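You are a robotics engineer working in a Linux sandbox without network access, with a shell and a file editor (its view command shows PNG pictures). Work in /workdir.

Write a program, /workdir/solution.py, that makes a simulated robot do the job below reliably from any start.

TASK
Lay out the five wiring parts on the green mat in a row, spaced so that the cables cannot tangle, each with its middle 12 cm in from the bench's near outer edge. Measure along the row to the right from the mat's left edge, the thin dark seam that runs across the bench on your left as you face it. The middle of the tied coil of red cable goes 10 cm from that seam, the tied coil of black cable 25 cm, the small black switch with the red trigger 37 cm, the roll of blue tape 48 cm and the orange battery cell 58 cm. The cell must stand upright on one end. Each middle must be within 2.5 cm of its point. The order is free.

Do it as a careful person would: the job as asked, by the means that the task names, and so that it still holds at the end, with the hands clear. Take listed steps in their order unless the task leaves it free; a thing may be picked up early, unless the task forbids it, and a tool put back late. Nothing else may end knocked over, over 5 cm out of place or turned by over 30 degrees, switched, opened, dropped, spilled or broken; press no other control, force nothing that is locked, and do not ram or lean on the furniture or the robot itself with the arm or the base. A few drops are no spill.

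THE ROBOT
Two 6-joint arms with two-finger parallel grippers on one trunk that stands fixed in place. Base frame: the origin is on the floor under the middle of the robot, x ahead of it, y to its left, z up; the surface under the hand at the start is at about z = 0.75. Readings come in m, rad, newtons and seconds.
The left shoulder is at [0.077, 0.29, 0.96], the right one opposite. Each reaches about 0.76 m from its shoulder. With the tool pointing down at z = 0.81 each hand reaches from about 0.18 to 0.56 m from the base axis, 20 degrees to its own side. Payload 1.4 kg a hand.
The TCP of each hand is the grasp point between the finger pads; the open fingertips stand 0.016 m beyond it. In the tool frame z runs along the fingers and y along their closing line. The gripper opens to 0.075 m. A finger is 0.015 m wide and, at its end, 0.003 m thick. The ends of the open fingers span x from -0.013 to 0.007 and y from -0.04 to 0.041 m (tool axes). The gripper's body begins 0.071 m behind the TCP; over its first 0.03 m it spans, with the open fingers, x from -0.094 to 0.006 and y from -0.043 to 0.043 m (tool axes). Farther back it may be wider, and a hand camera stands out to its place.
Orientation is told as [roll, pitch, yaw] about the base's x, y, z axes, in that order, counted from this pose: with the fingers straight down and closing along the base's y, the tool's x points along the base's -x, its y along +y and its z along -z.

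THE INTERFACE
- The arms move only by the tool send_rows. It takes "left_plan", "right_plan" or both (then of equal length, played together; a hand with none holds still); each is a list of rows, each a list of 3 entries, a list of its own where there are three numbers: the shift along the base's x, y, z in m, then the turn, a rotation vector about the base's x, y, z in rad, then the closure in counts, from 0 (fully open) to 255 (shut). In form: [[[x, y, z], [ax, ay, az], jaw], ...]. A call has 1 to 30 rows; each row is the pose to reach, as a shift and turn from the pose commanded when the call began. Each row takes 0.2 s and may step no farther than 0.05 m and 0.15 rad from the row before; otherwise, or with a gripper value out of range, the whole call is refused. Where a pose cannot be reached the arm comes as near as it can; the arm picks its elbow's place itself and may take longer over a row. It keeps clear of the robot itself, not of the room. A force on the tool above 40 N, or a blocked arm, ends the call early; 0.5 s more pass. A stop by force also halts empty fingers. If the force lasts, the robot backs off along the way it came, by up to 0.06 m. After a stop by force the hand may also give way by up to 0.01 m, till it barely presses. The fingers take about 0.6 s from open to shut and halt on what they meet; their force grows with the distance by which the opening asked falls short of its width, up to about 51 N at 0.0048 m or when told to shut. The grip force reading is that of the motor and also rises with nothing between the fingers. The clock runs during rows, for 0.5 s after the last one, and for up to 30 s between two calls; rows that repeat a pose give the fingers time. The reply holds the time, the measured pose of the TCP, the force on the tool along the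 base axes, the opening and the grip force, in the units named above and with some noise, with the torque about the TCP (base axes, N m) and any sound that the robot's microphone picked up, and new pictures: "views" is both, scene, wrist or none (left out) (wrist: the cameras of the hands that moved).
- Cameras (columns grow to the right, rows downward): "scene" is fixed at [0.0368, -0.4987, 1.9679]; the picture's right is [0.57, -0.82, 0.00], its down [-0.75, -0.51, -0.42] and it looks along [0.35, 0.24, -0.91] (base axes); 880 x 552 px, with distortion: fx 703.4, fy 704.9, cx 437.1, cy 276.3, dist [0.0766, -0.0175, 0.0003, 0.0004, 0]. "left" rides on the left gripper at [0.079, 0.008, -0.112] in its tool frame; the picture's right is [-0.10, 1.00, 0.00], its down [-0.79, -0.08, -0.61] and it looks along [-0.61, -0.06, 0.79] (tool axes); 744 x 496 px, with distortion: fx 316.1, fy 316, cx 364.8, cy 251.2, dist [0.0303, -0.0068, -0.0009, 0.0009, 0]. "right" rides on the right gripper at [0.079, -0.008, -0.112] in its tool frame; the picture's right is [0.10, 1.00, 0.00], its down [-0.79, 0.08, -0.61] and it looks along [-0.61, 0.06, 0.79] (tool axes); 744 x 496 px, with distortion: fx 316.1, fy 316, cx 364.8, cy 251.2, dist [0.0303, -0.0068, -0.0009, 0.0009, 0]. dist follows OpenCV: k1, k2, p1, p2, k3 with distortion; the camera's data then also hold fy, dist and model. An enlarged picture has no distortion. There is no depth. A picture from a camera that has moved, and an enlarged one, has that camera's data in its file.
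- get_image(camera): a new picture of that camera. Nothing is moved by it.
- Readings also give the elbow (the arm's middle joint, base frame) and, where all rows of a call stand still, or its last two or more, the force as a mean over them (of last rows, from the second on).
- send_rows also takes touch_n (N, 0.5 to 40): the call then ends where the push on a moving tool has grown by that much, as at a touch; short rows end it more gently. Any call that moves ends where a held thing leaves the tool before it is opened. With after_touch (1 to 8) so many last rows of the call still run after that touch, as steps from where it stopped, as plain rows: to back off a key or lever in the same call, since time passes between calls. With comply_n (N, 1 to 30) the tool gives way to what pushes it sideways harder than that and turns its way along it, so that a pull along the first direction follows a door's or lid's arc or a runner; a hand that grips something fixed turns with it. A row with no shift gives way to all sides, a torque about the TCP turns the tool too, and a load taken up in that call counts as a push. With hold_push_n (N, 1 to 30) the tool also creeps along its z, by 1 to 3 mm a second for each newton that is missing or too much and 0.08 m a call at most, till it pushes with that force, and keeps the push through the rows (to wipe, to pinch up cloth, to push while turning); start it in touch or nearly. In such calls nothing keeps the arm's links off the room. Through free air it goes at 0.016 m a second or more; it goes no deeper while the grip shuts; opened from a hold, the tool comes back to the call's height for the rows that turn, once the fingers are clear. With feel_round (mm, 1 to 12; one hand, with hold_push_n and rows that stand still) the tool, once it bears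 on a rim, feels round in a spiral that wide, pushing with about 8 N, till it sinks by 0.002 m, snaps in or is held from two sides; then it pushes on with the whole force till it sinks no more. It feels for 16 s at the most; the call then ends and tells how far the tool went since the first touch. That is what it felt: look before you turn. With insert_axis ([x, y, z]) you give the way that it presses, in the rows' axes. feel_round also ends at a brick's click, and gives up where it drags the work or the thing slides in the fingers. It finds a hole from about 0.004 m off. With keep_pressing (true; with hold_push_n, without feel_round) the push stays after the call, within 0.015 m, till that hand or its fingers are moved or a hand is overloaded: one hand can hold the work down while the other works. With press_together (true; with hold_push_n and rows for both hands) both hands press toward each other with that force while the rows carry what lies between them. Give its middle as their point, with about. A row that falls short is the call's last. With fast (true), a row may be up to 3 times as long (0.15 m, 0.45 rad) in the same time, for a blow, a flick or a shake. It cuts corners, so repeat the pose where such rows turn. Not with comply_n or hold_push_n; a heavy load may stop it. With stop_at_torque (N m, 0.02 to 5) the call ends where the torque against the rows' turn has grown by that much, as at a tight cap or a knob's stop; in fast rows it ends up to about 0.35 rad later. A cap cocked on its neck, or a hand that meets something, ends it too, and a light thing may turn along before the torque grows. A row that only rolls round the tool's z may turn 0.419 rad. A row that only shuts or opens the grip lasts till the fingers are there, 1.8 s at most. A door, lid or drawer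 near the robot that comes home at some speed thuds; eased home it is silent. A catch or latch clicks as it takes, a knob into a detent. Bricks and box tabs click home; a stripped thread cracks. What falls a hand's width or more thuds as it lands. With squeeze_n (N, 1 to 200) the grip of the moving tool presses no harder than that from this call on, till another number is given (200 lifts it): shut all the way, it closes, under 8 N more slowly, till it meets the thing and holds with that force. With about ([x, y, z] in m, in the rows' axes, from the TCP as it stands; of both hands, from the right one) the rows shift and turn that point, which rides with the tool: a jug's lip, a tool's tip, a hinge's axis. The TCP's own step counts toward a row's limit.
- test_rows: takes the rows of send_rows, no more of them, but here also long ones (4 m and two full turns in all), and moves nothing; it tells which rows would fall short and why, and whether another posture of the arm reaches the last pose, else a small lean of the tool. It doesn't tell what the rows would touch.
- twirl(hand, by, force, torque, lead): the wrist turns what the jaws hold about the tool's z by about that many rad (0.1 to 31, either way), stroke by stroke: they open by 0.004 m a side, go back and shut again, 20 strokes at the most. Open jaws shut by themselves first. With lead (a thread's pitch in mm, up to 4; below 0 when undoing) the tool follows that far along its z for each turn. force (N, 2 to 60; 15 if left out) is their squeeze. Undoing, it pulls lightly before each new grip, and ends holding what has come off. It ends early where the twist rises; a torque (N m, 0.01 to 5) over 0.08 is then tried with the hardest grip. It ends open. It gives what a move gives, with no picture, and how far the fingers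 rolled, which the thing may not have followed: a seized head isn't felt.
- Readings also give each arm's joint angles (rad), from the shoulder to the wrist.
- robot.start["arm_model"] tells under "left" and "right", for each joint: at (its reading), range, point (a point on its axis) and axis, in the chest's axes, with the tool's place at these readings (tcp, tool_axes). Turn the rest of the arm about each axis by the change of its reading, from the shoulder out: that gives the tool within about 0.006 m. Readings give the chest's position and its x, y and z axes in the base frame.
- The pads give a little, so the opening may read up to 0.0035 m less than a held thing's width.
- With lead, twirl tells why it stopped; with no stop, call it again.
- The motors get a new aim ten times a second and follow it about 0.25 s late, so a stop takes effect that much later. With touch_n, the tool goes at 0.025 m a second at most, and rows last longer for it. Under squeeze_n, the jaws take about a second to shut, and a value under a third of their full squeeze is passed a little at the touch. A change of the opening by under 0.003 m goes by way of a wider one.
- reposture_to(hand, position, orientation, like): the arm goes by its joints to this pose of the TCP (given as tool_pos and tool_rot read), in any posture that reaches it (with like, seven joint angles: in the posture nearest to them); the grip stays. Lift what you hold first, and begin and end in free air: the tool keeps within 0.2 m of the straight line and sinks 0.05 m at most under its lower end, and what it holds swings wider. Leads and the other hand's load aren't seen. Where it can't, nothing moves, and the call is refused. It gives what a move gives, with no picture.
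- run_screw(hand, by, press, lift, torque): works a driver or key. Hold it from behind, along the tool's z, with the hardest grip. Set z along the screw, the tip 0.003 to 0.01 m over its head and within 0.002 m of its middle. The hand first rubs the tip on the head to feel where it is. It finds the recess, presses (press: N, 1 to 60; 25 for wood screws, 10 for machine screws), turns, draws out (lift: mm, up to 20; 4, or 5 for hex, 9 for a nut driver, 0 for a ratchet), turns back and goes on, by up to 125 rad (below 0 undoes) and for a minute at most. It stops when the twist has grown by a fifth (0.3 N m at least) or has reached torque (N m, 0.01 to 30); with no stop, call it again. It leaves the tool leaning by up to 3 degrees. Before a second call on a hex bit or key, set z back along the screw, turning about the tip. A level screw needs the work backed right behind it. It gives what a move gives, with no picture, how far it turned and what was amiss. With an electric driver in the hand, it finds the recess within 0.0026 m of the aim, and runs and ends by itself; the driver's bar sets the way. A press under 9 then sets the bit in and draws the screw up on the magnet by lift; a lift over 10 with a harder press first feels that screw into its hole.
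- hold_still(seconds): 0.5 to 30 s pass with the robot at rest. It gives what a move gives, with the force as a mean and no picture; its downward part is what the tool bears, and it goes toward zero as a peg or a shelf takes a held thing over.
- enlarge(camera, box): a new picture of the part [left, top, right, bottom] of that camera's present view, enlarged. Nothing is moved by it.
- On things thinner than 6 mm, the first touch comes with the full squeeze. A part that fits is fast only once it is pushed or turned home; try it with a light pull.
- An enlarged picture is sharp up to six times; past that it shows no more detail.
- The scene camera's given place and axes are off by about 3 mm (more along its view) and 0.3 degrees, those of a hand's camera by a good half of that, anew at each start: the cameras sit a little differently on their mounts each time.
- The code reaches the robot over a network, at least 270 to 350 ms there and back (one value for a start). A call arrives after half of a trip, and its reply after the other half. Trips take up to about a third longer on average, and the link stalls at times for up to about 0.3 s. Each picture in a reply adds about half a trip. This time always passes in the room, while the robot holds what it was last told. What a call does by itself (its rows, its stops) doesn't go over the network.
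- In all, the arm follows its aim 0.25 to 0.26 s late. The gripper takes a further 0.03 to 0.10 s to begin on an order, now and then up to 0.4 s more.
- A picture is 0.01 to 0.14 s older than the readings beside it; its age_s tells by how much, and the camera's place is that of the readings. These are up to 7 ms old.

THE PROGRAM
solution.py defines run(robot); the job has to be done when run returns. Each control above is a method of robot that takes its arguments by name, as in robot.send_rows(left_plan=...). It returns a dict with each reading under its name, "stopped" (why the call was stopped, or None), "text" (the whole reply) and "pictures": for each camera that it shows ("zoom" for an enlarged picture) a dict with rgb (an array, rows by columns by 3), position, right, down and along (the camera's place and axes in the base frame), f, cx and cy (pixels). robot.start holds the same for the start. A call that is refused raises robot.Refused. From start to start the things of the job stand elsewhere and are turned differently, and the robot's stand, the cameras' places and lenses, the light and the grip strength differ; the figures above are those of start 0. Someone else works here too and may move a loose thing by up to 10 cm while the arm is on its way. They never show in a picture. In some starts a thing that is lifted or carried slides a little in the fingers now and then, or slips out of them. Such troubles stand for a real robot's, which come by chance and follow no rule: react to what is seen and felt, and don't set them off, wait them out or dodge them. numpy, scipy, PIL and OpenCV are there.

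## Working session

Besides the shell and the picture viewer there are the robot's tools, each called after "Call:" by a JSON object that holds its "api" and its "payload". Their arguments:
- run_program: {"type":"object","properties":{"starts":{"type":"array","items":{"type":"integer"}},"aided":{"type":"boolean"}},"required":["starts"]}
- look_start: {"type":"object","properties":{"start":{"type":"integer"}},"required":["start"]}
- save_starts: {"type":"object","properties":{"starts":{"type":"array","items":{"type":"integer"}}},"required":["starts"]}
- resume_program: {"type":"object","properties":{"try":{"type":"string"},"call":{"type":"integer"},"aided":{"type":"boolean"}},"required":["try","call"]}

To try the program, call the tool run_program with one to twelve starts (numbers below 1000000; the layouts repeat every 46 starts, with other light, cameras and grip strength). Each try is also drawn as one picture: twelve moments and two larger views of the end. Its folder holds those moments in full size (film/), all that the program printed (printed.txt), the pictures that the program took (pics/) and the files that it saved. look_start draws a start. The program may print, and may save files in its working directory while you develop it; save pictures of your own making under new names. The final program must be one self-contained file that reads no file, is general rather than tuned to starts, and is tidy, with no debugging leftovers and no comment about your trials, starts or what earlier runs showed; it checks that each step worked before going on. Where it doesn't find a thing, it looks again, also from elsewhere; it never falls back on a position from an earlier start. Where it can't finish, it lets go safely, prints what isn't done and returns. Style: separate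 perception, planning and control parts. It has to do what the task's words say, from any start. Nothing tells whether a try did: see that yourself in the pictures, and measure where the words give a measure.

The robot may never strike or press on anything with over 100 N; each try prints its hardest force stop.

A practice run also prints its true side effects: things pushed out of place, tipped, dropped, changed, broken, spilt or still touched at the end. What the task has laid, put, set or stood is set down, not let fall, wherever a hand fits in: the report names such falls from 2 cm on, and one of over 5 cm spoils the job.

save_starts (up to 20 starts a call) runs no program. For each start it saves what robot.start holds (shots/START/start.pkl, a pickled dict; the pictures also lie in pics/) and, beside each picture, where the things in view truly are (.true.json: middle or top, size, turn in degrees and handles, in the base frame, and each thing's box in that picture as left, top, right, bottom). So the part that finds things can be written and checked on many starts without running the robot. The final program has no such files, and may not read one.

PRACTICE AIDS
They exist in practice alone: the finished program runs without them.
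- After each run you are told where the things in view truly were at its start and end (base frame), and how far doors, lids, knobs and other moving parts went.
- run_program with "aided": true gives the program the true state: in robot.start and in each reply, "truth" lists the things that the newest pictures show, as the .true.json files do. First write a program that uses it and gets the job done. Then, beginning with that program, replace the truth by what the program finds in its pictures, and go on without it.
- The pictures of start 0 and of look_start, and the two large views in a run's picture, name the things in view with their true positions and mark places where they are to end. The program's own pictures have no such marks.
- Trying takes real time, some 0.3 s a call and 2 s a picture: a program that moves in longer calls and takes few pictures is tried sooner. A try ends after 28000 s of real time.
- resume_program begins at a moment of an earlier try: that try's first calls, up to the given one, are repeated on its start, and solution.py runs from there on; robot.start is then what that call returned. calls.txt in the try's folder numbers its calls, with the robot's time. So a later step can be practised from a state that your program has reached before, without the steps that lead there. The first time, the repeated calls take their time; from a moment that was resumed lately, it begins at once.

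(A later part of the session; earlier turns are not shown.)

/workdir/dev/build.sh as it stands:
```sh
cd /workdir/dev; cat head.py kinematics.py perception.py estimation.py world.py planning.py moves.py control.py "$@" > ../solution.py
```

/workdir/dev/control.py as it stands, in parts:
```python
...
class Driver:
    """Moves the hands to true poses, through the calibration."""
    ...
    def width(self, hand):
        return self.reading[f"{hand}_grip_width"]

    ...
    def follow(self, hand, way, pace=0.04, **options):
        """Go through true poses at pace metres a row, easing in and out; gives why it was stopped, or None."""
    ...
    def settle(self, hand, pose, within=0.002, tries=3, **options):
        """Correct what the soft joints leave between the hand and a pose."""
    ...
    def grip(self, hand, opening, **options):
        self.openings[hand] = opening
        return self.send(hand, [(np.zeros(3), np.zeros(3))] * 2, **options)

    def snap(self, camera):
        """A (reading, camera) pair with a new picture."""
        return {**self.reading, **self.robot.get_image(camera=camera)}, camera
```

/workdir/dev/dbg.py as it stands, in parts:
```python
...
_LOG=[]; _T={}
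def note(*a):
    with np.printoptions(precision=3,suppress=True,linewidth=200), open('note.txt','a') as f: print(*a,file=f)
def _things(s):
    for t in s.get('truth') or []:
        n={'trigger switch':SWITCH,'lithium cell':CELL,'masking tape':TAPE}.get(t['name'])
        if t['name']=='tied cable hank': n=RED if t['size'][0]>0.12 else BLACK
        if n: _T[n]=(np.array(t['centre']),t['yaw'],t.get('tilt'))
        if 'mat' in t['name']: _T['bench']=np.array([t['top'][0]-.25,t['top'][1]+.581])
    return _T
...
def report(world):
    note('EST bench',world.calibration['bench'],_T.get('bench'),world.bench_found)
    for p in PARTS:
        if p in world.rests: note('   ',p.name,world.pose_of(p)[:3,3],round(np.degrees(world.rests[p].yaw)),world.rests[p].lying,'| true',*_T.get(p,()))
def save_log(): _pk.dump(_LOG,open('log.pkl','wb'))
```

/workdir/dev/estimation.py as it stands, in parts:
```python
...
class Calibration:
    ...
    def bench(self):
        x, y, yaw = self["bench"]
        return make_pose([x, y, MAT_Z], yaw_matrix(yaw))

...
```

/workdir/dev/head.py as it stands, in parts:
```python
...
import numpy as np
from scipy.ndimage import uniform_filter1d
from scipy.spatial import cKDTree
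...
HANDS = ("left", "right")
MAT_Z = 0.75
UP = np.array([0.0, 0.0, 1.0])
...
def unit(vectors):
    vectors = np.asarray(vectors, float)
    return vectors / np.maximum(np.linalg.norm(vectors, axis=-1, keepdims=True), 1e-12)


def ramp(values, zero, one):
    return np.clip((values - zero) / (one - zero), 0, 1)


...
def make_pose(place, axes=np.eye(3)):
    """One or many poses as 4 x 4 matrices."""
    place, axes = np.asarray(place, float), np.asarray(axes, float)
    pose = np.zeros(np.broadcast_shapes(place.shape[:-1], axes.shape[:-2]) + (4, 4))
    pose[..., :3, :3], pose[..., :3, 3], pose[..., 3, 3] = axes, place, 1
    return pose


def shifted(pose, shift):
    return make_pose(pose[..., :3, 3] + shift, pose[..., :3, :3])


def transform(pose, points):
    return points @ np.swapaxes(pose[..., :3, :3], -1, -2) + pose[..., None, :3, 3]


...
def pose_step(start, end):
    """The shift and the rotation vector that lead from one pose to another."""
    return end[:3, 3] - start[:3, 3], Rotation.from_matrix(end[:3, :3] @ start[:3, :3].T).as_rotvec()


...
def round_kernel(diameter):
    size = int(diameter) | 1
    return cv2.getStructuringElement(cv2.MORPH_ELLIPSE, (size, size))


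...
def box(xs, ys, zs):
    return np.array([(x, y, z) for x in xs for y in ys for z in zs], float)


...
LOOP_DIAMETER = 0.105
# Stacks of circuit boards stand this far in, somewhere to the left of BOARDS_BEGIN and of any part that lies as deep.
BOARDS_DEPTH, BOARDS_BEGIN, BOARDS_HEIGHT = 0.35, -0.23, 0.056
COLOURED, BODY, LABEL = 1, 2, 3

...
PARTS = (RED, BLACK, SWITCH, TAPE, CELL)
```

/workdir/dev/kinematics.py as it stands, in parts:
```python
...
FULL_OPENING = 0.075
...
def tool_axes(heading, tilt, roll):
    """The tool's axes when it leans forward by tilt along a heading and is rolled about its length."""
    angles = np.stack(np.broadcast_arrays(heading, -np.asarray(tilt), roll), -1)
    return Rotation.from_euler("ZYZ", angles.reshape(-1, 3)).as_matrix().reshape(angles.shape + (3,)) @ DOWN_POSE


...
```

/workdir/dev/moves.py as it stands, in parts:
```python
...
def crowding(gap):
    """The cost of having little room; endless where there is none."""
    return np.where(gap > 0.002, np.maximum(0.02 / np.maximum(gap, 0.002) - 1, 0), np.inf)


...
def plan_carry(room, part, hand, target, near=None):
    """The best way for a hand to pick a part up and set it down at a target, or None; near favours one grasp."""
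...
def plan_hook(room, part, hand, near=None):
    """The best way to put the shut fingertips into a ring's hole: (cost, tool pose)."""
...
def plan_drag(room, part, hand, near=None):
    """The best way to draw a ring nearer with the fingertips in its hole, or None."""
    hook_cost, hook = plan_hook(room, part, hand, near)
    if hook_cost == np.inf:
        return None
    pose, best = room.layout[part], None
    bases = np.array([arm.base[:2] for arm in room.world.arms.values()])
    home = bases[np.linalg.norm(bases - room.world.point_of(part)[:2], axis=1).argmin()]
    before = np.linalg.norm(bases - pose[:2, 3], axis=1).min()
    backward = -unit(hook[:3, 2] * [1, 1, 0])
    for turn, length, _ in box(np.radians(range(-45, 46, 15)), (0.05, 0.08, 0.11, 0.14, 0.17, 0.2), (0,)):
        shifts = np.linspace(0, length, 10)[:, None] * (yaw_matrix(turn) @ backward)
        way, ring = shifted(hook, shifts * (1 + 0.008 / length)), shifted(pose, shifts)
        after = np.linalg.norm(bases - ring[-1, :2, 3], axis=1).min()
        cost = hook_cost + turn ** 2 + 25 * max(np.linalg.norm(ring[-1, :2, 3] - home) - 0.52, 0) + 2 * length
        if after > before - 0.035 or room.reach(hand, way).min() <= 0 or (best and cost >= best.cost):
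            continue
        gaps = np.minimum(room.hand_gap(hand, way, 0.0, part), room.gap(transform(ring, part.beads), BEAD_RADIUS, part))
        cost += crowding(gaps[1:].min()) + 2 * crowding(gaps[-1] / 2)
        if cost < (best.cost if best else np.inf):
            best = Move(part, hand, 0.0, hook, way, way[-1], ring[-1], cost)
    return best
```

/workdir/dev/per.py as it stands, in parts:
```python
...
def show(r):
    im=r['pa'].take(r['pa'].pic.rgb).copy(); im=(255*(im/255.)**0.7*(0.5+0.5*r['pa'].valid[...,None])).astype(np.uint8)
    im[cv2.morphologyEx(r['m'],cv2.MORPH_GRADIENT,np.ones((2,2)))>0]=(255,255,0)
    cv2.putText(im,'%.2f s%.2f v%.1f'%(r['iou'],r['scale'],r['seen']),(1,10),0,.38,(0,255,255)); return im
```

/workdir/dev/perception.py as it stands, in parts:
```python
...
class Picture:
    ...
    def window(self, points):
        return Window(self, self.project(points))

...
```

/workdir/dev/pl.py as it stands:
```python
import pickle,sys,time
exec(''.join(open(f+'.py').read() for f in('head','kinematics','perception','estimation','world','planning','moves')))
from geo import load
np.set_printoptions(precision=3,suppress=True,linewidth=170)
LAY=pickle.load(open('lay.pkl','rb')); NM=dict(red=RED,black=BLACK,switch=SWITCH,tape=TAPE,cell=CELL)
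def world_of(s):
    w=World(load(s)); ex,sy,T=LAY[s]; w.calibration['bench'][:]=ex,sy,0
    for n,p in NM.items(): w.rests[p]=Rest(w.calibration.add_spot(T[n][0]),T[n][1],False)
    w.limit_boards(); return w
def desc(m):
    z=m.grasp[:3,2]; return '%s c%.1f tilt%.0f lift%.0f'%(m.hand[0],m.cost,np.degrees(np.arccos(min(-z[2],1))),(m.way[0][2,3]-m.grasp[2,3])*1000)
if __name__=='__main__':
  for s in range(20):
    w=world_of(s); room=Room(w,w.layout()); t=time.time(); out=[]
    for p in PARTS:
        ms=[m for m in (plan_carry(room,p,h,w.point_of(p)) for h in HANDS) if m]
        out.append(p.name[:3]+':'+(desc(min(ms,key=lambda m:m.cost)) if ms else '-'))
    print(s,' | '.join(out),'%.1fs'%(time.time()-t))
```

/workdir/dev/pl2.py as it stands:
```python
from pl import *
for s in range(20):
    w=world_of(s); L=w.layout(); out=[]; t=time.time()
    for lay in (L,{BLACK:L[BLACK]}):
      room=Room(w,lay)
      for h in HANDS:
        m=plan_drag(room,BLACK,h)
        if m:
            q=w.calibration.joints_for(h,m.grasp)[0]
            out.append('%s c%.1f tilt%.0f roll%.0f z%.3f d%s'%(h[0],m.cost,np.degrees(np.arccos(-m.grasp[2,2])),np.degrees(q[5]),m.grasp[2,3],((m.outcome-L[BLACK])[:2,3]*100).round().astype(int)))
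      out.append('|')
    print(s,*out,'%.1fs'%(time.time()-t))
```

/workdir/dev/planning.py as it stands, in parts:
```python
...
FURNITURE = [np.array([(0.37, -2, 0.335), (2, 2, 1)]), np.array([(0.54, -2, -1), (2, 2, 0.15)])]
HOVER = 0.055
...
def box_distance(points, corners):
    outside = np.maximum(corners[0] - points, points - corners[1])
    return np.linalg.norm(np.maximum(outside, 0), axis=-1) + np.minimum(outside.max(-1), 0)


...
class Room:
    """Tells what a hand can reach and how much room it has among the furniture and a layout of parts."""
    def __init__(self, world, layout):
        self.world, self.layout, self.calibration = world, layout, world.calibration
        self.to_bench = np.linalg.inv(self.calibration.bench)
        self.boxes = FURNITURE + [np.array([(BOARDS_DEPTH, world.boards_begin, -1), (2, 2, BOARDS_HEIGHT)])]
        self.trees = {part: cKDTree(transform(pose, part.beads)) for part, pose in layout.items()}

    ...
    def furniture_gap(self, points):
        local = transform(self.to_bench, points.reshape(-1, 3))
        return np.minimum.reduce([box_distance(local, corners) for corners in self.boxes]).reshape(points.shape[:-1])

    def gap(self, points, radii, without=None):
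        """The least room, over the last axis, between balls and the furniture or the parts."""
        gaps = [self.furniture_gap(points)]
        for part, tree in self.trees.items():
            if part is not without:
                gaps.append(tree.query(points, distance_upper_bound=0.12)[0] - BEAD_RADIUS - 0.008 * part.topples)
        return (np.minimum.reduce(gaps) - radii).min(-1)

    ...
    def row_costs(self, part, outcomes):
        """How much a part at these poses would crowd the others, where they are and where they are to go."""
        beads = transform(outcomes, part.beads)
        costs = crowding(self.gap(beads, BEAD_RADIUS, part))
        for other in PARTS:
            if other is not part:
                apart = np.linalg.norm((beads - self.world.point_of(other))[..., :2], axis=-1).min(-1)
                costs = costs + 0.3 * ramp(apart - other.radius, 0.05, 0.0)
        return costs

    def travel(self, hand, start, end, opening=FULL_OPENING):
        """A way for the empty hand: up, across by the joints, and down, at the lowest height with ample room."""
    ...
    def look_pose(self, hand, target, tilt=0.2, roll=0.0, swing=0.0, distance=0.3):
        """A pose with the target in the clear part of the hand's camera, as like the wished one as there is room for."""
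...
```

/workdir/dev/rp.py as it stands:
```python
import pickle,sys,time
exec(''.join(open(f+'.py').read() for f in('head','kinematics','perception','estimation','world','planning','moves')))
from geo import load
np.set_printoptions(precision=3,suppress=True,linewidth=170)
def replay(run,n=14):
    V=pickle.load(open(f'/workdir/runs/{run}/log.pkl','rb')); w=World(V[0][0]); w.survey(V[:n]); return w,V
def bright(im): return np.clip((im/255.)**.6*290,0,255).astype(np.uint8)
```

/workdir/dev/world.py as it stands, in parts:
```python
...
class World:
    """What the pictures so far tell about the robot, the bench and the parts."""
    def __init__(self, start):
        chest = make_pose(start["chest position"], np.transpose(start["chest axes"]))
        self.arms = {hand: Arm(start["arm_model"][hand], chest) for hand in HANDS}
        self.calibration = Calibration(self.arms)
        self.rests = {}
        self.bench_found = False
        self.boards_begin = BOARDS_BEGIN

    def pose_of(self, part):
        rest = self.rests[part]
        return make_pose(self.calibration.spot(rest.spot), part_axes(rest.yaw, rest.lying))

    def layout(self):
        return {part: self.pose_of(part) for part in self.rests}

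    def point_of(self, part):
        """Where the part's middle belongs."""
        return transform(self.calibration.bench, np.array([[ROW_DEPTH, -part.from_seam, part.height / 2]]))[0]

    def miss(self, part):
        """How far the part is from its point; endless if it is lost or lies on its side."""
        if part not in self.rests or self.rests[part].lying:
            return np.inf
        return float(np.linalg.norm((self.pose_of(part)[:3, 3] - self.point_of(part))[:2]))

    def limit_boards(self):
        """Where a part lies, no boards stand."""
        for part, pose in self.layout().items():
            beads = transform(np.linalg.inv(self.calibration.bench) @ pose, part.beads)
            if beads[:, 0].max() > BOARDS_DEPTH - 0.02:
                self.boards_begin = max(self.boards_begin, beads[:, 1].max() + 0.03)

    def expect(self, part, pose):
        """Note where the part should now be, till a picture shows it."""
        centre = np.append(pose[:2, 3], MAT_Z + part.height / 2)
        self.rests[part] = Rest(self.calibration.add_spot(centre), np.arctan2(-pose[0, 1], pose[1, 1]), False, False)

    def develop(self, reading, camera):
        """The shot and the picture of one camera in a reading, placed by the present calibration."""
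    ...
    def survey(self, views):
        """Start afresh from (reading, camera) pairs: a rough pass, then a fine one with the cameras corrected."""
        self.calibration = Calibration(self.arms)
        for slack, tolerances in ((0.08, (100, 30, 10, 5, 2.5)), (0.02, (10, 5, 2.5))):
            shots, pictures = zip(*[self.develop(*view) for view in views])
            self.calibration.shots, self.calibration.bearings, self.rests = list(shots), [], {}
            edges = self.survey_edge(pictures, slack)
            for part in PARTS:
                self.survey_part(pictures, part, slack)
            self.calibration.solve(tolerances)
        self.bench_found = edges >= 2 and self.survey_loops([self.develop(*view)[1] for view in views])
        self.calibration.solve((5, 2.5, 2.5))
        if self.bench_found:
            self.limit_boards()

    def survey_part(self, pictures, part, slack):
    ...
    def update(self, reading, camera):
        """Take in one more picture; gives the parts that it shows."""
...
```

View /workdir/dev/b4.png

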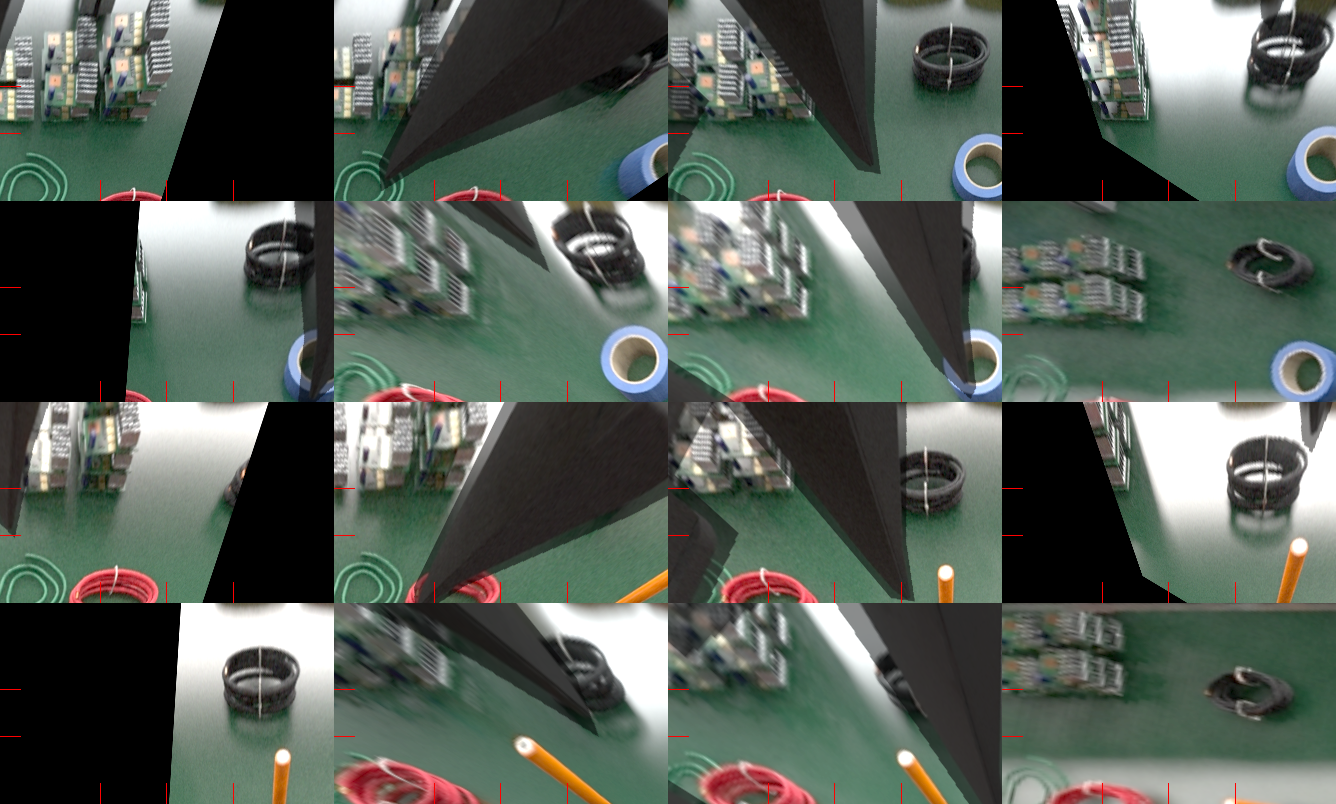

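```bash
cd /workdir/dev; cat >> perception.py <<'E'
def find_bare_mat(picture, points, cell):
    """For a grid of points on the mat: where the picture shows them sharply enough, and where it shows them smooth."""
    view = picture.window(points)
    light = np.log(cv2.GaussianBlur(view["light"], (0, 0), 0.001 / cell) + 25)
    detail = light - cv2.GaussianBlur(light, (0, 0), 0.003 / cell)
    rough = np.sqrt(cv2.GaussianBlur(detail ** 2, (0, 0), 0.004 / cell)) > 0.022
    near = np.linalg.norm(points - picture.position, axis=-1) < 0.002 * picture.lens[0, 0]
    shown = near & (cv2.erode(view.usable, round_kernel(0.02 / cell)) > 0.99)
    return shown, shown & ~rough & (view["orange"] + view["black"] < 0.5)


E
python - <<'E'
s=open('head.py').read()
i=s.index('# Stacks of circuit'); j=s.index('COLOURED, BODY')
s=s[:i]+'''# Other things, such as stacks of circuit boards, stand in this rear part of the bench.
REAR_CELL = 0.002
REAR_XS, REAR_YS = np.arange(0.335, 0.56, REAR_CELL), np.arange(-0.9, 0.3, REAR_CELL)
CLUTTER_HEIGHT = 0.056
'''+s[j:]
s=s.replace("import uniform_filter1d","import distance_transform_edt, map_coordinates, uniform_filter1d")
open('head.py','w').write(s)
s=open('world.py').read()
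i=s.index('    def limit_boards'); j=s.index('    def expect')
s=s[:i]+'''    def map_clutter(self, pictures):
        """Note what the pictures show of the rear; whatever is neither bare mat nor beside a part is clutter."""
        grid = transform(self.calibration.bench, box(REAR_XS, REAR_YS, (0,))).reshape(self.bare_votes.shape + (3,))
        for picture in pictures:
            shown, bare = find_bare_mat(picture, grid, REAR_CELL)
            self.bare_votes += 3 * bare - shown
        for part, pose in self.layout().items():
            beads = transform(pose, part.beads) * [1, 1, 0] + MAT_Z * UP
            self.bare_votes[cKDTree(beads).query(grid, distance_upper_bound=0.04)[0] < 0.032] = 1000
        clutter = cv2.morphologyEx((self.bare_votes <= 0).astype(np.uint8), cv2.MORPH_OPEN, round_kernel(0.016 / REAR_CELL))
        self.clutter_distance = distance_transform_edt(1 - clutter) * REAR_CELL

'''+s[j:]
s=s.replace('''        self.boards_begin = BOARDS_BEGIN
''','''        self.bare_votes = np.zeros((len(REAR_XS), len(REAR_YS)), int)
        self.clutter_distance = np.zeros(self.bare_votes.shape)
''')
s=s.replace('''            self.limit_boards()
''','''            self.map_clutter([self.develop(*view)[1] for view in views])
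''').replace('''        self.limit_boards()
''','''        self.map_clutter([picture])
''')
open('world.py','w').write(s)
s=open('planning.py').read()
s=s.replace('''        self.boxes = FURNITURE + [np.array([(BOARDS_DEPTH, world.boards_begin, -1), (2, 2, BOARDS_HEIGHT)])]
''','')
i=s.index('        local = transform(self.to_bench'); j=s.index('    def gap(')
s=s[:i]+'''        x, y, z = (local := transform(self.to_bench, points.reshape(-1, 3))).T
        cells = [(x - REAR_XS[0]) / REAR_CELL, (y - REAR_YS[0]) / REAR_CELL]
        beside = np.hypot(map_coordinates(self.world.clutter_distance, cells, order=0, mode="nearest"),
                          np.maximum(REAR_XS[0] - x, 0))
        gaps = [np.hypot(beside, np.maximum(z - CLUTTER_HEIGHT, 0))] + [box_distance(local, piece) for piece in FURNITURE]
        return np.minimum.reduce(gaps).reshape(points.shape[:-1])

'''+s[j:]
open('planning.py','w').write(s)
s=open('pl.py').read()
s=s.replace("w.limit_boards(); return w","""w.bare_votes[:]=1; bx=(REAR_XS>.365)[:,None]&(REAR_YS>max(-.2,T['black'][0][1]-sy+.1))[None]; w.bare_votes[bx]=0; w.map_clutter([]); return w""")
open('pl.py','w').write(s)
E
cat > t18.py <<'E'
from rp import *
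rows=[]
for run in sys.argv[1:]:
    w,V=replay(run); im=np.dstack([np.clip(w.clutter_distance*4000,0,255),np.clip(128+w.bare_votes*12,0,255),(w.clutter_distance==0)*255]).astype(np.uint8)[::-1,::-1]
    rows.append(np.pad(im,((2,2),(2,2),(0,0))))
if len(rows)%2: rows.append(rows[-1]*0)
cv2.imwrite('b5.png',np.vstack([np.hstack(rows[i:i+2]) for i in range(0,len(rows),2)])[...,::-1])
E
python t18.py 007_start7 007_start16; python pl2.py | cut -d'|' -f2 | cat -n | sed -n '2p;8p;12p;16p;17p'
```

```text
     2	 l c3.6 tilt50 roll55 z0.774 d[-20   0] 
     8	 l c11.7 tilt55 roll99 z0.771 d[-20   2] 
    12	 l c4.9 tilt50 roll99 z0.772 d[-20   3] r c4.5 tilt55 roll58 z0.773 d[-20   2] 
    16	 l c4.3 tilt50 roll55 z0.774 d[-20   3] r c8.1 tilt60 roll58 z0.772 d[-20   1] 
    17	 l c6.0 tilt55 roll84 z0.772 d[-19   5] 
```

View /workdir/dev/b5.png

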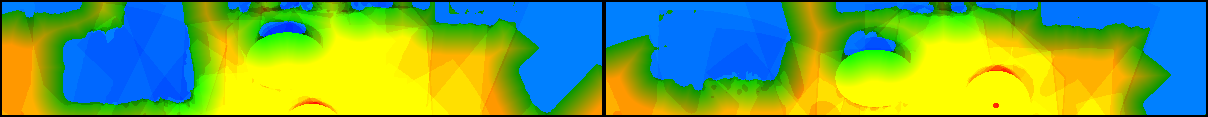

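```bash
cd /workdir/dev; cat >> moves.py <<'E'
def plan_aside(room, part, hand, waiting, near=None):
    """A move of a part to a free place from which it, or another waiting part, can go to its point; or None."""
    world, start = room.world, room.layout[part][:3, 3]
    places = transform(world.calibration.bench, box(np.arange(0.06, 0.31, 0.04), np.arange(-0.8, 0.0, 0.04), (part.height / 2,)))
    spans = np.array([np.linalg.norm(places[:, :2] - arm.base[:2], axis=1) for arm in world.arms.values()])
    home = np.argmin([np.linalg.norm(world.point_of(part)[:2] - arm.base[:2]) for arm in world.arms.values()])
    costs = 10 * (np.maximum(spans[HANDS.index(hand)] - 0.45, 0) + np.maximum(spans[home] - 0.45, 0))
    costs += 2 * np.linalg.norm(places - start, axis=1) + 2 * crowding(room.gap(places[:, None], part.radius + 0.01, part))
    for other in PARTS:
        if other is not part:
            costs += 3 * ramp(np.linalg.norm(places - world.point_of(other), axis=1) - part.radius - other.radius, 0.04, -0.01)
    costs[np.linalg.norm(places - start, axis=1) < 0.05] = np.inf
    for index in np.argsort(costs)[:6]:
        move = plan_carry(room, part, hand, places[index], near) if costs[index] < np.inf else None
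        if move is None:
            continue
        after = Room(world, {**room.layout, part: move.outcome})
        if any(plan_carry(after, other, name, world.point_of(other)) for other in waiting for name in HANDS):
            move.cost += costs[index]
            return move
    return None


def choose_move(room, waiting, setbacks):
    """The next move: a part to its point if that is easy, else what makes that possible; None if there is none."""
    def burden(move):
        return move.cost + 0.7 * setbacks[move.part] + 0.8 * move.part.topples

    def options(planner, parts):
        return [move for part in parts for hand in HANDS if (move := planner(part, hand))]

    moves = options(lambda part, hand: plan_carry(room, part, hand, room.world.point_of(part)), waiting)
    if not any(move.cost < 3 for move in moves):
        for move in options(lambda part, hand: plan_drag(room, part, hand), [part for part in waiting if part.wall]):
            move.cost += 2
            moves.append(move)
    if not any(move.cost < 7 for move in moves):
        for move in options(lambda part, hand: plan_aside(room, part, hand, waiting), waiting):
            move.cost += 4
            moves.append(move)
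    if not moves:
        moves = options(lambda part, hand: plan_aside(room, part, hand, waiting), set(room.layout) - set(waiting))
    return min(moves, key=burden, default=None)


def replan(room, move, to_point):
    """The same kind of move from what is known now, with a like grasp if that still suits; or None."""
    if move.opening == 0:
        return plan_drag(room, move.part, move.hand, move.grasp)
    target = room.world.point_of(move.part) if to_point else move.outcome[:3, 3]
    return plan_carry(room, move.part, move.hand, target, move.grasp)


E
cat > job.py <<'E'
# ----------------------------------------------------------------------------
# The job
# ----------------------------------------------------------------------------

# Survey views as (x, y, tilt, roll, swing, distance). Varied wrist postures bring out the joints' errors.
SURVEY = {
    "left": [(0.5, 0.55, 0.15, 0, 0, 0.38), (0.5, 0.52, 0.3, -0.7, 0, 0.33), (0.45, 0.15, 0.1, 1.3, 0, 0.33),
             (0.62, 0.08, 0.65, 0, 0, 0.36), (0.42, 0.0, 0.1, 0, 0, 0.36), (0.45, 0.1, 0.2, -1.3, 0.3, 0.33)],
    "right": [(0.42, -0.28, 0.1, 0, 0, 0.36), (0.45, -0.15, 0.1, -1.3, 0, 0.33), (0.62, -0.08, 0.65, 0, 0, 0.36),
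              (0.42, 0.0, 0.1, 0, 0, 0.36), (0.45, -0.15, 0.2, 1.3, -0.3, 0.33)]}
SECOND_SURVEY = {
    "left": [(0.45, 0.45, 0.0, 0.5, 0, 0.3), (0.55, 0.65, 0.3, 0, 0, 0.32), (0.6, 0.45, 0.5, 0, 0, 0.3),
             (0.55, 0.22, 0.3, 0.4, 0, 0.3), (0.7, 0.05, 0.8, 0, 0, 0.36), (0.33, 0.12, 0, -0.4, 0, 0.3)],
    "right": [(0.35, -0.42, 0, 0.4, 0, 0.3), (0.55, -0.35, 0.3, 0, 0, 0.3), (0.7, -0.15, 0.8, 0, 0, 0.36),
              (0.52, -0.08, 0.3, -0.4, 0, 0.3), (0.33, -0.12, 0, 0.4, 0, 0.3)]}
NEAREST_EDGE = 0.24
SQUEEZE = 28
MOST_MOVES = 22


class Job:
    """Surveys the bench, then moves one part after another, checking each step."""

    def __init__(self, robot):
        self.world = World(robot.start)
        self.driver = Driver(robot, self.world)
        self.views = [(robot.start, hand) for hand in HANDS]
        self.parked = set()
        self.setbacks = dict.fromkeys(PARTS, 0)

    def room(self):
        return Room(self.world, self.world.layout())

    def go(self, hand, pose):
        """Bring the open hand to a pose, with the other one out of the way; tells whether it got there."""
        for other in set(HANDS) - {hand}:
            self.park(other)
        self.parked.discard(hand)
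        return self.travel(hand, pose)

    def travel(self, hand, pose):
        self.driver.openings[hand] = FULL_OPENING
        for _ in range(2):
            if not self.driver.follow(hand, self.room().travel(hand, self.driver.pose(hand), pose)):
                return True
            self.withdraw(hand)
        return False

    def park(self, hand):
        side = 1 if hand == "left" else -1
        if hand not in self.parked and self.travel(hand, make_pose([0.2, side * 0.5, 1.0], tool_axes(side * 0.8, 0.0, 0.0))):
            self.parked.add(hand)

    def withdraw(self, hand, rise=HOVER):
        """Go straight up, then open all the way."""
        self.driver.follow(hand, [shifted(self.driver.pose(hand), rise * UP)], 0.02)
        if self.driver.openings[hand] < FULL_OPENING:
            self.driver.grip(hand, FULL_OPENING)

    def look(self, camera):
        return self.world.update(*self.driver.snap(camera))

    def survey(self):
        """Calibrate and find the bench and the parts, with a second round of views if need be."""
        self.world.calibration["bench"][0] = NEAREST_EDGE
        for stations in (SURVEY, SECOND_SURVEY):
            for hand in HANDS:
                for x, y, *wish in stations[hand]:
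                    pose = self.room().look_pose(hand, np.array([x, y, MAT_Z]), *wish)
                    if pose is not None and self.go(hand, pose):
                        self.views.append(self.driver.snap(hand))
            self.park(HANDS[-1])
            self.views.append(self.driver.snap("scene"))
            self.world.survey(self.views)
            if self.world.bench_found and len(self.world.rests) == len(PARTS):
                break
        return self.world.bench_found

    def hands_by_distance(self, place):
        """The hands, the nearer first; one that is at work already counts as nearer."""
        return sorted(HANDS, key=lambda hand: np.linalg.norm(place[:2] - self.world.arms[hand].base[:2]) +
                      0.12 * (hand in self.parked))

    def look_at(self, hand, place, *wish):
        pose = self.room().look_pose(hand, place, *wish)
        return self.look(hand) if pose is not None and self.go(hand, pose) else set()

    def find(self, part):
        """Look for a part where it should be, from several sides, and then all over the mat."""
        if part in self.world.rests:
            place = self.world.pose_of(part)[:3, 3]
            first, second = self.hands_by_distance(place)
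            for hand, *wish in ((first, 0.15, 0, 0, 0.27), (first, 0.4, 0.6, 0, 0.34), (second, 0.4, 0, 0, 0.34)):
                if part in self.look_at(hand, place, *wish):
                    return True
            self.world.rests.pop(part, None)
        for hand in HANDS:
            for x, y, *wish in SECOND_SURVEY[hand]:
                if part in self.look_at(hand, np.array([x, y, MAT_Z]), *wish):
                    return True
        return False

    def approach(self, move):
        """Hover over the grasp and look; gives the move as planned from that last look, or None."""
        to_point = np.linalg.norm(move.outcome[:3, 3] - self.world.point_of(move.part)) < 0.001
        looked_aside = False
        for _ in range(4):
            hover = shifted(move.grasp, HOVER * UP)
            if not self.go(move.hand, hover):
                return None
            if move.part not in self.look(move.hand) and not looked_aside:
                looked_aside = True
                if not self.find(move.part):
                    return None
            move = replan(self.room(), move, to_point)
            if move is None:
                return None
            shift, turn = pose_step(self.driver.pose(move.hand), shifted(move.grasp, HOVER * UP))
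            if np.linalg.norm(shift) < 0.025 and np.linalg.norm(turn) < 0.45:
                return move
        return None

    def descend(self, move):
        """Lower the fingers to the grasp; tells whether they got there without meeting anything."""
        driver, hand = self.driver, move.hand
        driver.openings[hand] = move.opening
        above = shifted(move.grasp, 0.034 * UP)
        if driver.follow(hand, [above], 0.012) or driver.settle(hand, above):
            return False
        driver.follow(hand, [move.grasp], 0.008, touch_n=10)
        if driver.pose(hand)[2, 3] > move.grasp[2, 3] + 0.012:
            return False
        driver.settle(hand, move.grasp, 0.0025, 2, touch_n=10)
        return driver.pose(hand)[2, 3] < move.grasp[2, 3] + 0.007

    def holds(self, move):
        return -0.008 < self.driver.width(move.hand) - move.part.grip_width < 0.012

    def carry(self, move):
        """Grip, lift, carry and set down; tells whether the part stayed in the fingers."""
        driver, hand = self.driver, move.hand
        driver.grip(hand, 0.0, squeeze_n=SQUEEZE)
        if not self.holds(move):
            return False
        offset = np.linalg.inv(move.grasp) @ driver.pose(hand)
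        way, release = move.way @ offset, move.release @ offset
        legs = (lambda: driver.follow(hand, way[:1], 0.012), lambda: driver.settle(hand, way[0], 0.004, 1),
                lambda: driver.follow(hand, way, 0.02 if move.part.topples else 0.03),
                lambda: driver.settle(hand, way[-1], 0.003, 2))
        for leg in legs:
            if leg() or not self.holds(move):
                self.world.expect(move.part, driver.pose(hand) @ np.linalg.inv(move.release) @ move.outcome)
                if self.holds(move):
                    self.set_down(hand, release[2, 3])
                return False
        self.set_down(hand, release[2, 3])
        self.world.expect(move.part, move.outcome)
        return True

    def set_down(self, hand, height):
        """Lower the hand till what it holds bears on the mat; height is where that should happen."""
        driver = self.driver
        for _ in range(3):
            pose = driver.pose(hand)
            touched = driver.follow(hand, [shifted(pose, (height - 0.004 - pose[2, 3]) * UP)], 0.008, touch_n=7)
            if driver.pose(hand)[2, 3] < height + (0.005 if touched else 0.0):
                break

    def drag(self, move):
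        stopped = self.driver.follow(move.hand, move.way, 0.015)
        drawn = self.driver.pose(move.hand)[:3, 3] - move.release[:3, 3]
        self.world.expect(move.part, shifted(move.outcome, drawn))
        return not stopped

    def perform(self, planned):
        """Carry out one move and look at what came of it."""
        part = planned.part
        move = self.approach(planned)
        done = False
        if move:
            done = self.descend(move) and (self.carry(move) if move.opening else self.drag(move))
            if move.opening:
                self.driver.grip(move.hand, move.opening)
            self.withdraw(move.hand, HOVER + 0.02)
            if part not in self.look(move.hand):
                self.find(part)
        self.setbacks[part] += 1 if done else 2

    def waiting(self):
        """The parts that are not yet near enough to their points; each try at a part makes this more lenient."""
        return [part for part in PARTS if self.world.miss(part) > min(0.011 + 0.002 * self.setbacks[part], 0.019)]

    def inspect(self):
        """Look at every part once more, and at the bench with both hands away."""
        shown = set()
        for part in sorted(self.world.rests, key=lambda part: part.from_seam, reverse="left" in self.parked):
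            if part not in shown and part in self.world.rests:
                place = self.world.pose_of(part)[:3, 3]
                shown |= self.look_at(self.hands_by_distance(place)[0], place, 0.1, 0, 0, 0.3)
                if part not in shown:
                    self.find(part)
        for hand in HANDS:
            self.park(hand)
        self.look("scene")

    def lay_out(self):
        inspected = False
        for _ in range(MOST_MOVES):
            waiting = [part for part in self.waiting() if part in self.world.rests]
            move = choose_move(self.room(), waiting, self.setbacks) if waiting else None
            if move:
                self.perform(move)
                inspected = False
            elif inspected:
                return
            else:
                for part in set(PARTS) - set(self.world.rests):
                    self.find(part)
                self.inspect()
                inspected = True

    def finish(self):
        """Take both hands away and say how things stand."""
        for hand in HANDS:
            self.park(hand)
        if not self.world.bench_found:
            print("Not done: the bench's edge and the place of the seam were not found.")
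            return
        undone = [part.name for part in PARTS if self.world.miss(part) > 0.022]
        print(f"Not done: {', '.join(undone)}." if undone else "All five parts are at their points.")


def run(robot):
    job = Job(robot)
    if job.survey():
        job.lay_out()
    job.finish()
E
python - <<'E'
s=open('control.py').read(); open('control.py','w').write(s)
s=open('dbg.py').read()
s+='''
def _wrap(name,show):
    f=getattr(Job,name)
    def g(self,*a,**k):
        r=f(self,*a,**k); show(self,a,r); return r
    setattr(Job,name,g)
def _d(m): return None if m is None else '%s %s open %.3f cost %.1f tilt %.0f lift %.0f grasp %s to %s'%(m.part.name,m.hand,m.opening,m.cost,np.degrees(np.arccos(min(1,-m.grasp[2,2]))),(m.way[0][2,3]-m.grasp[2,3])*1000,m.grasp[:3,3].round(3),m.outcome[:2,3].round(3))
_wrap('survey',lambda s,a,r:(report(s.world),note('views',len(s.views))))
_wrap('look',lambda s,a,r:note('  look',a[0],' '.join('%s%s'%(p.name[:3],(s.world.pose_of(p)[:2,3]*1000).round().astype(int))+('L' if s.world.rests[p].lying else '')+('' if p not in _T else 'e%s'%((s.world.pose_of(p)[:2,3]-_T[p][0][:2])*1000).round().astype(int)) for p in PARTS if p in r),'#%d'%(len(_LOG)-1)))
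_wrap('approach',lambda s,a,r:note('APPROACHED',_d(r)))
_wrap('descend',lambda s,a,r:note('DESCEND',r,((s.driver.pose(a[0].hand)-a[0].grasp)[:3,3]*1000).round(1)))
_wrap('carry',lambda s,a,r:note('CARRY',r))
_wrap('drag',lambda s,a,r:note('DRAG',r))
_wrap('find',lambda s,a,r:note('FIND',a[0].name,r))
_wrap('perform',lambda s,a,r:note('PERFORMED',a[0].part.name,'miss %.3f'%s.world.miss(a[0].part)))
_wrap('finish',lambda s,a,r:(report(s.world),save_log()))
_cm=choose_move
def choose_move(*a):
    import time; t=time.process_time(); m=_cm(*a); note('CHOSE',_d(m),'%.1fs'%(time.process_time()-t)); return m
_ji=Job.__init__
def _init(self,robot):
    _ji(self,robot); _LOG.extend(self.views); _things(robot.start)
Job.__init__=_init
'''
open('dbg.py','w').write(s)
E
cat > build.sh <<'E'
cd /workdir/dev; cat head.py kinematics.py perception.py estimation.py world.py planning.py moves.py control.py job.py "$@" > ../solution.py
E
cat > pl4.py <<'E'
from pl import *
def simulate(w,log=None):
    sb=dict.fromkeys(PARTS,0); out=[]
    for k in range(14):
        waiting=[p for p in PARTS if w.miss(p)>.011]
        if not waiting: return out
        m=choose_move(Room(w,w.layout()),waiting,sb)
        if m is None: return out+['STUCK']
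        w.expect(m.part,m.outcome); w.map_clutter([]); sb[m.part]+=1
        out.append('%s%s:%s%.1f'%(m.part.name[:2],'~' if m.opening==0 else '>' if w.miss(m.part)>.011 else '',m.hand[0],m.cost))
    return out+['LOOP']
if __name__=='__main__':
  for s in range(20):
    t=time.time(); print(s,*simulate(world_of(s)),'%.0fs'%(time.time()-t),flush=True)
E
python pl4.py
```

```text
0 sw:r0.6 re:l0.9 ta:r1.2 bl:r1.9 ce:r2.0 6s
1 sw:r0.6 re:l0.9 ta:r2.1 ce:r1.8 bl~:l5.9 bl:l1.1 4s
2 sw:r0.5 re:l0.9 ta:r1.2 bl:r2.8 ce:r2.2 3s
3 sw:r0.6 re:l0.9 ce:r0.5 ta:r1.5 bl~:l6.0 bl:l1.0 1s
4 sw:r0.6 re:l0.9 ce:r0.6 ta:r1.4 bl~:l5.5 bl:l1.1 3s
5 sw:r0.6 re:l0.9 ta:r1.2 ce:r1.3 bl~:l4.7 bl:l1.0 3s
6 sw:r0.6 re:l0.9 ta:r1.2 bl:l1.9 ce:r2.2 5s
7 re:l0.9 ce:r1.0 sw:r0.5 ta:r1.6 bl~:l14.4 bl:l1.5 4s
8 sw:r0.6 re:l0.9 ta:r1.8 ce:r1.1 bl~:l4.0 bl:l1.1 6s
9 re:l0.9 sw:r1.3 ce:r0.6 ta:r1.8 bl~:l6.1 bl:l1.0 1s
10 re:l0.9 ce:r1.9 ta~:r3.2 ta~:r2.4 ta~:r2.6 ta~:r2.3 ta~:r2.3 ta~:r2.4 sw:r6.2 ta~:l3.4 bl~:l7.7 bl:l1.2 STUCK 49s
11 sw:r0.5 re:l0.9 ta:r1.2 ce:r2.0 bl~:l7.5 bl:r1.1 4s
12 sw:r0.9 re:l1.0 ce:r0.5 ta:r1.5 bl~:l5.2 bl:l1.1 1s
13 sw:l0.7 re:l0.9 ta:r1.2 ce:r0.7 bl~:l4.4 bl:l1.0 2s
14 sw:r0.7 re:l0.9 ta:r1.2 bl:l1.2 ce:r2.0 7s
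15 sw:r0.6 re:l0.9 ce:r0.5 ta:r1.4 bl~:l6.6 bl:r1.1 2s
16 sw:r0.7 re:l0.9 ce:l1.7 ta:r3.5 bl~:l8.9 bl:l1.4 2s
17 sw:r0.5 re:l0.9 bl:r2.4 ce:r2.0 ta~:r6.6 ta:r1.6 6s
18 sw:r0.6 ta:r1.2 re:l2.1 ce:r1.3 bl~:l3.5 bl:l1.0 6s
19 re:l0.9 bl:l1.6 sw:r1.9 ce:r0.5 ta:r1.5 2s
```

```bash
cd /workdir/dev; python - <<'E'
s=open('planning.py').read()
s=s.replace('''                costs = costs + 0.3 * ramp(apart - other.radius, 0.05, 0.0)
''','''                costs = costs + 0.3 * ramp(apart - other.radius, 0.05, 0.0)
                if other in self.layout and np.linalg.norm(self.layout[other][:3, 3] - self.world.point_of(other)) > 0.02:
                    costs = costs + 5 * ramp(self.trees[other].query(beads)[0].min(-1), 0.06, 0.02)
''')
open('planning.py','w').write(s)
s=open('moves.py').read()
s=s.replace('''    hook_cost, hook = plan_hook(room, part, hand, near)
    if hook_cost == np.inf:
        return None
    pose, best''','''    pose, best''').replace('''    backward = -unit(''','''    hook_cost, hook = plan_hook(room, part, hand, near) if before > 0.56 else (np.inf, None)
    if hook_cost == np.inf:
        return None
    backward = -unit(''')
open('moves.py','w').write(s)
E
python -c "
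from pl4 import *
for s in (10,7,19): print(s,*simulate(world_of(s)))"; sh build.sh dbg.py
```

```text
10 re:l0.9 ta~:r2.5 sw:r3.5 ce:r0.7 ta:r1.2 bl~:l7.7 bl:l1.2
7 re:l0.9 ce:r1.0 sw:r0.5 ta:r1.6 bl~:l14.4 bl:l1.5
19 re:l0.9 bl:l1.6 ta~:r2.5 sw:r4.1 ce:r0.5 ta:r1.2
```

Call:
{"api": "run_program", "payload": {"starts": [4], "aided": true}}

```text
start 4: the program ran to its end; ended at 368 s after 175 calls; force stops 12, the hardest at 54 N; side effects: none; picture: runs/008_start4/film.png
truly, at the start (base frame, m): trigger switch middle [0.272, -0.341, 0.76], turned 101.0 degrees; yellow line second back mat top [0.5, -0.316, 0.75], turned 90.0 degrees; lithium cell middle [0.272, 0.112, 0.783], turned -107.0 degrees; tied cable hank middle [0.526, 0.208, 0.765], turned 90.0 degrees; tied cable hank middle [0.689, 0.111, 0.765], turned 90.0 degrees; masking tape middle [0.641, -0.158, 0.76], turned -77.0 degrees; switch trigger middle [0.263, -0.309, 0.76], slid to -0.0 (shut 0.0, open 0.007)
truly, at the end (base frame, m): trigger switch middle [0.369, -0.101, 0.759], turned 104.0 degrees; yellow line second back mat top [0.5, -0.316, 0.75], turned 90.0 degrees; lithium cell middle [0.37, -0.307, 0.782], turned -116.0 degrees; tied cable hank middle [0.369, 0.164, 0.765], turned 72.0 degrees; tied cable hank middle [0.689, 0.111, 0.765], turned 90.0 degrees; masking tape middle [0.641, -0.158, 0.76], turned -77.0 degrees; green harness wire middle [0.385, 0.454, 0.752]; green harness wire middle [0.526, 0.519, 0.752]; green harness wire middle [0.511, 0.365, 0.752]
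truly, parts that move: switch trigger slides from 0 (shut) to 7 (open) mm: -0 at the start, -0 to -0 on the way, -0 at the end
Not done: black coil, tape.
```

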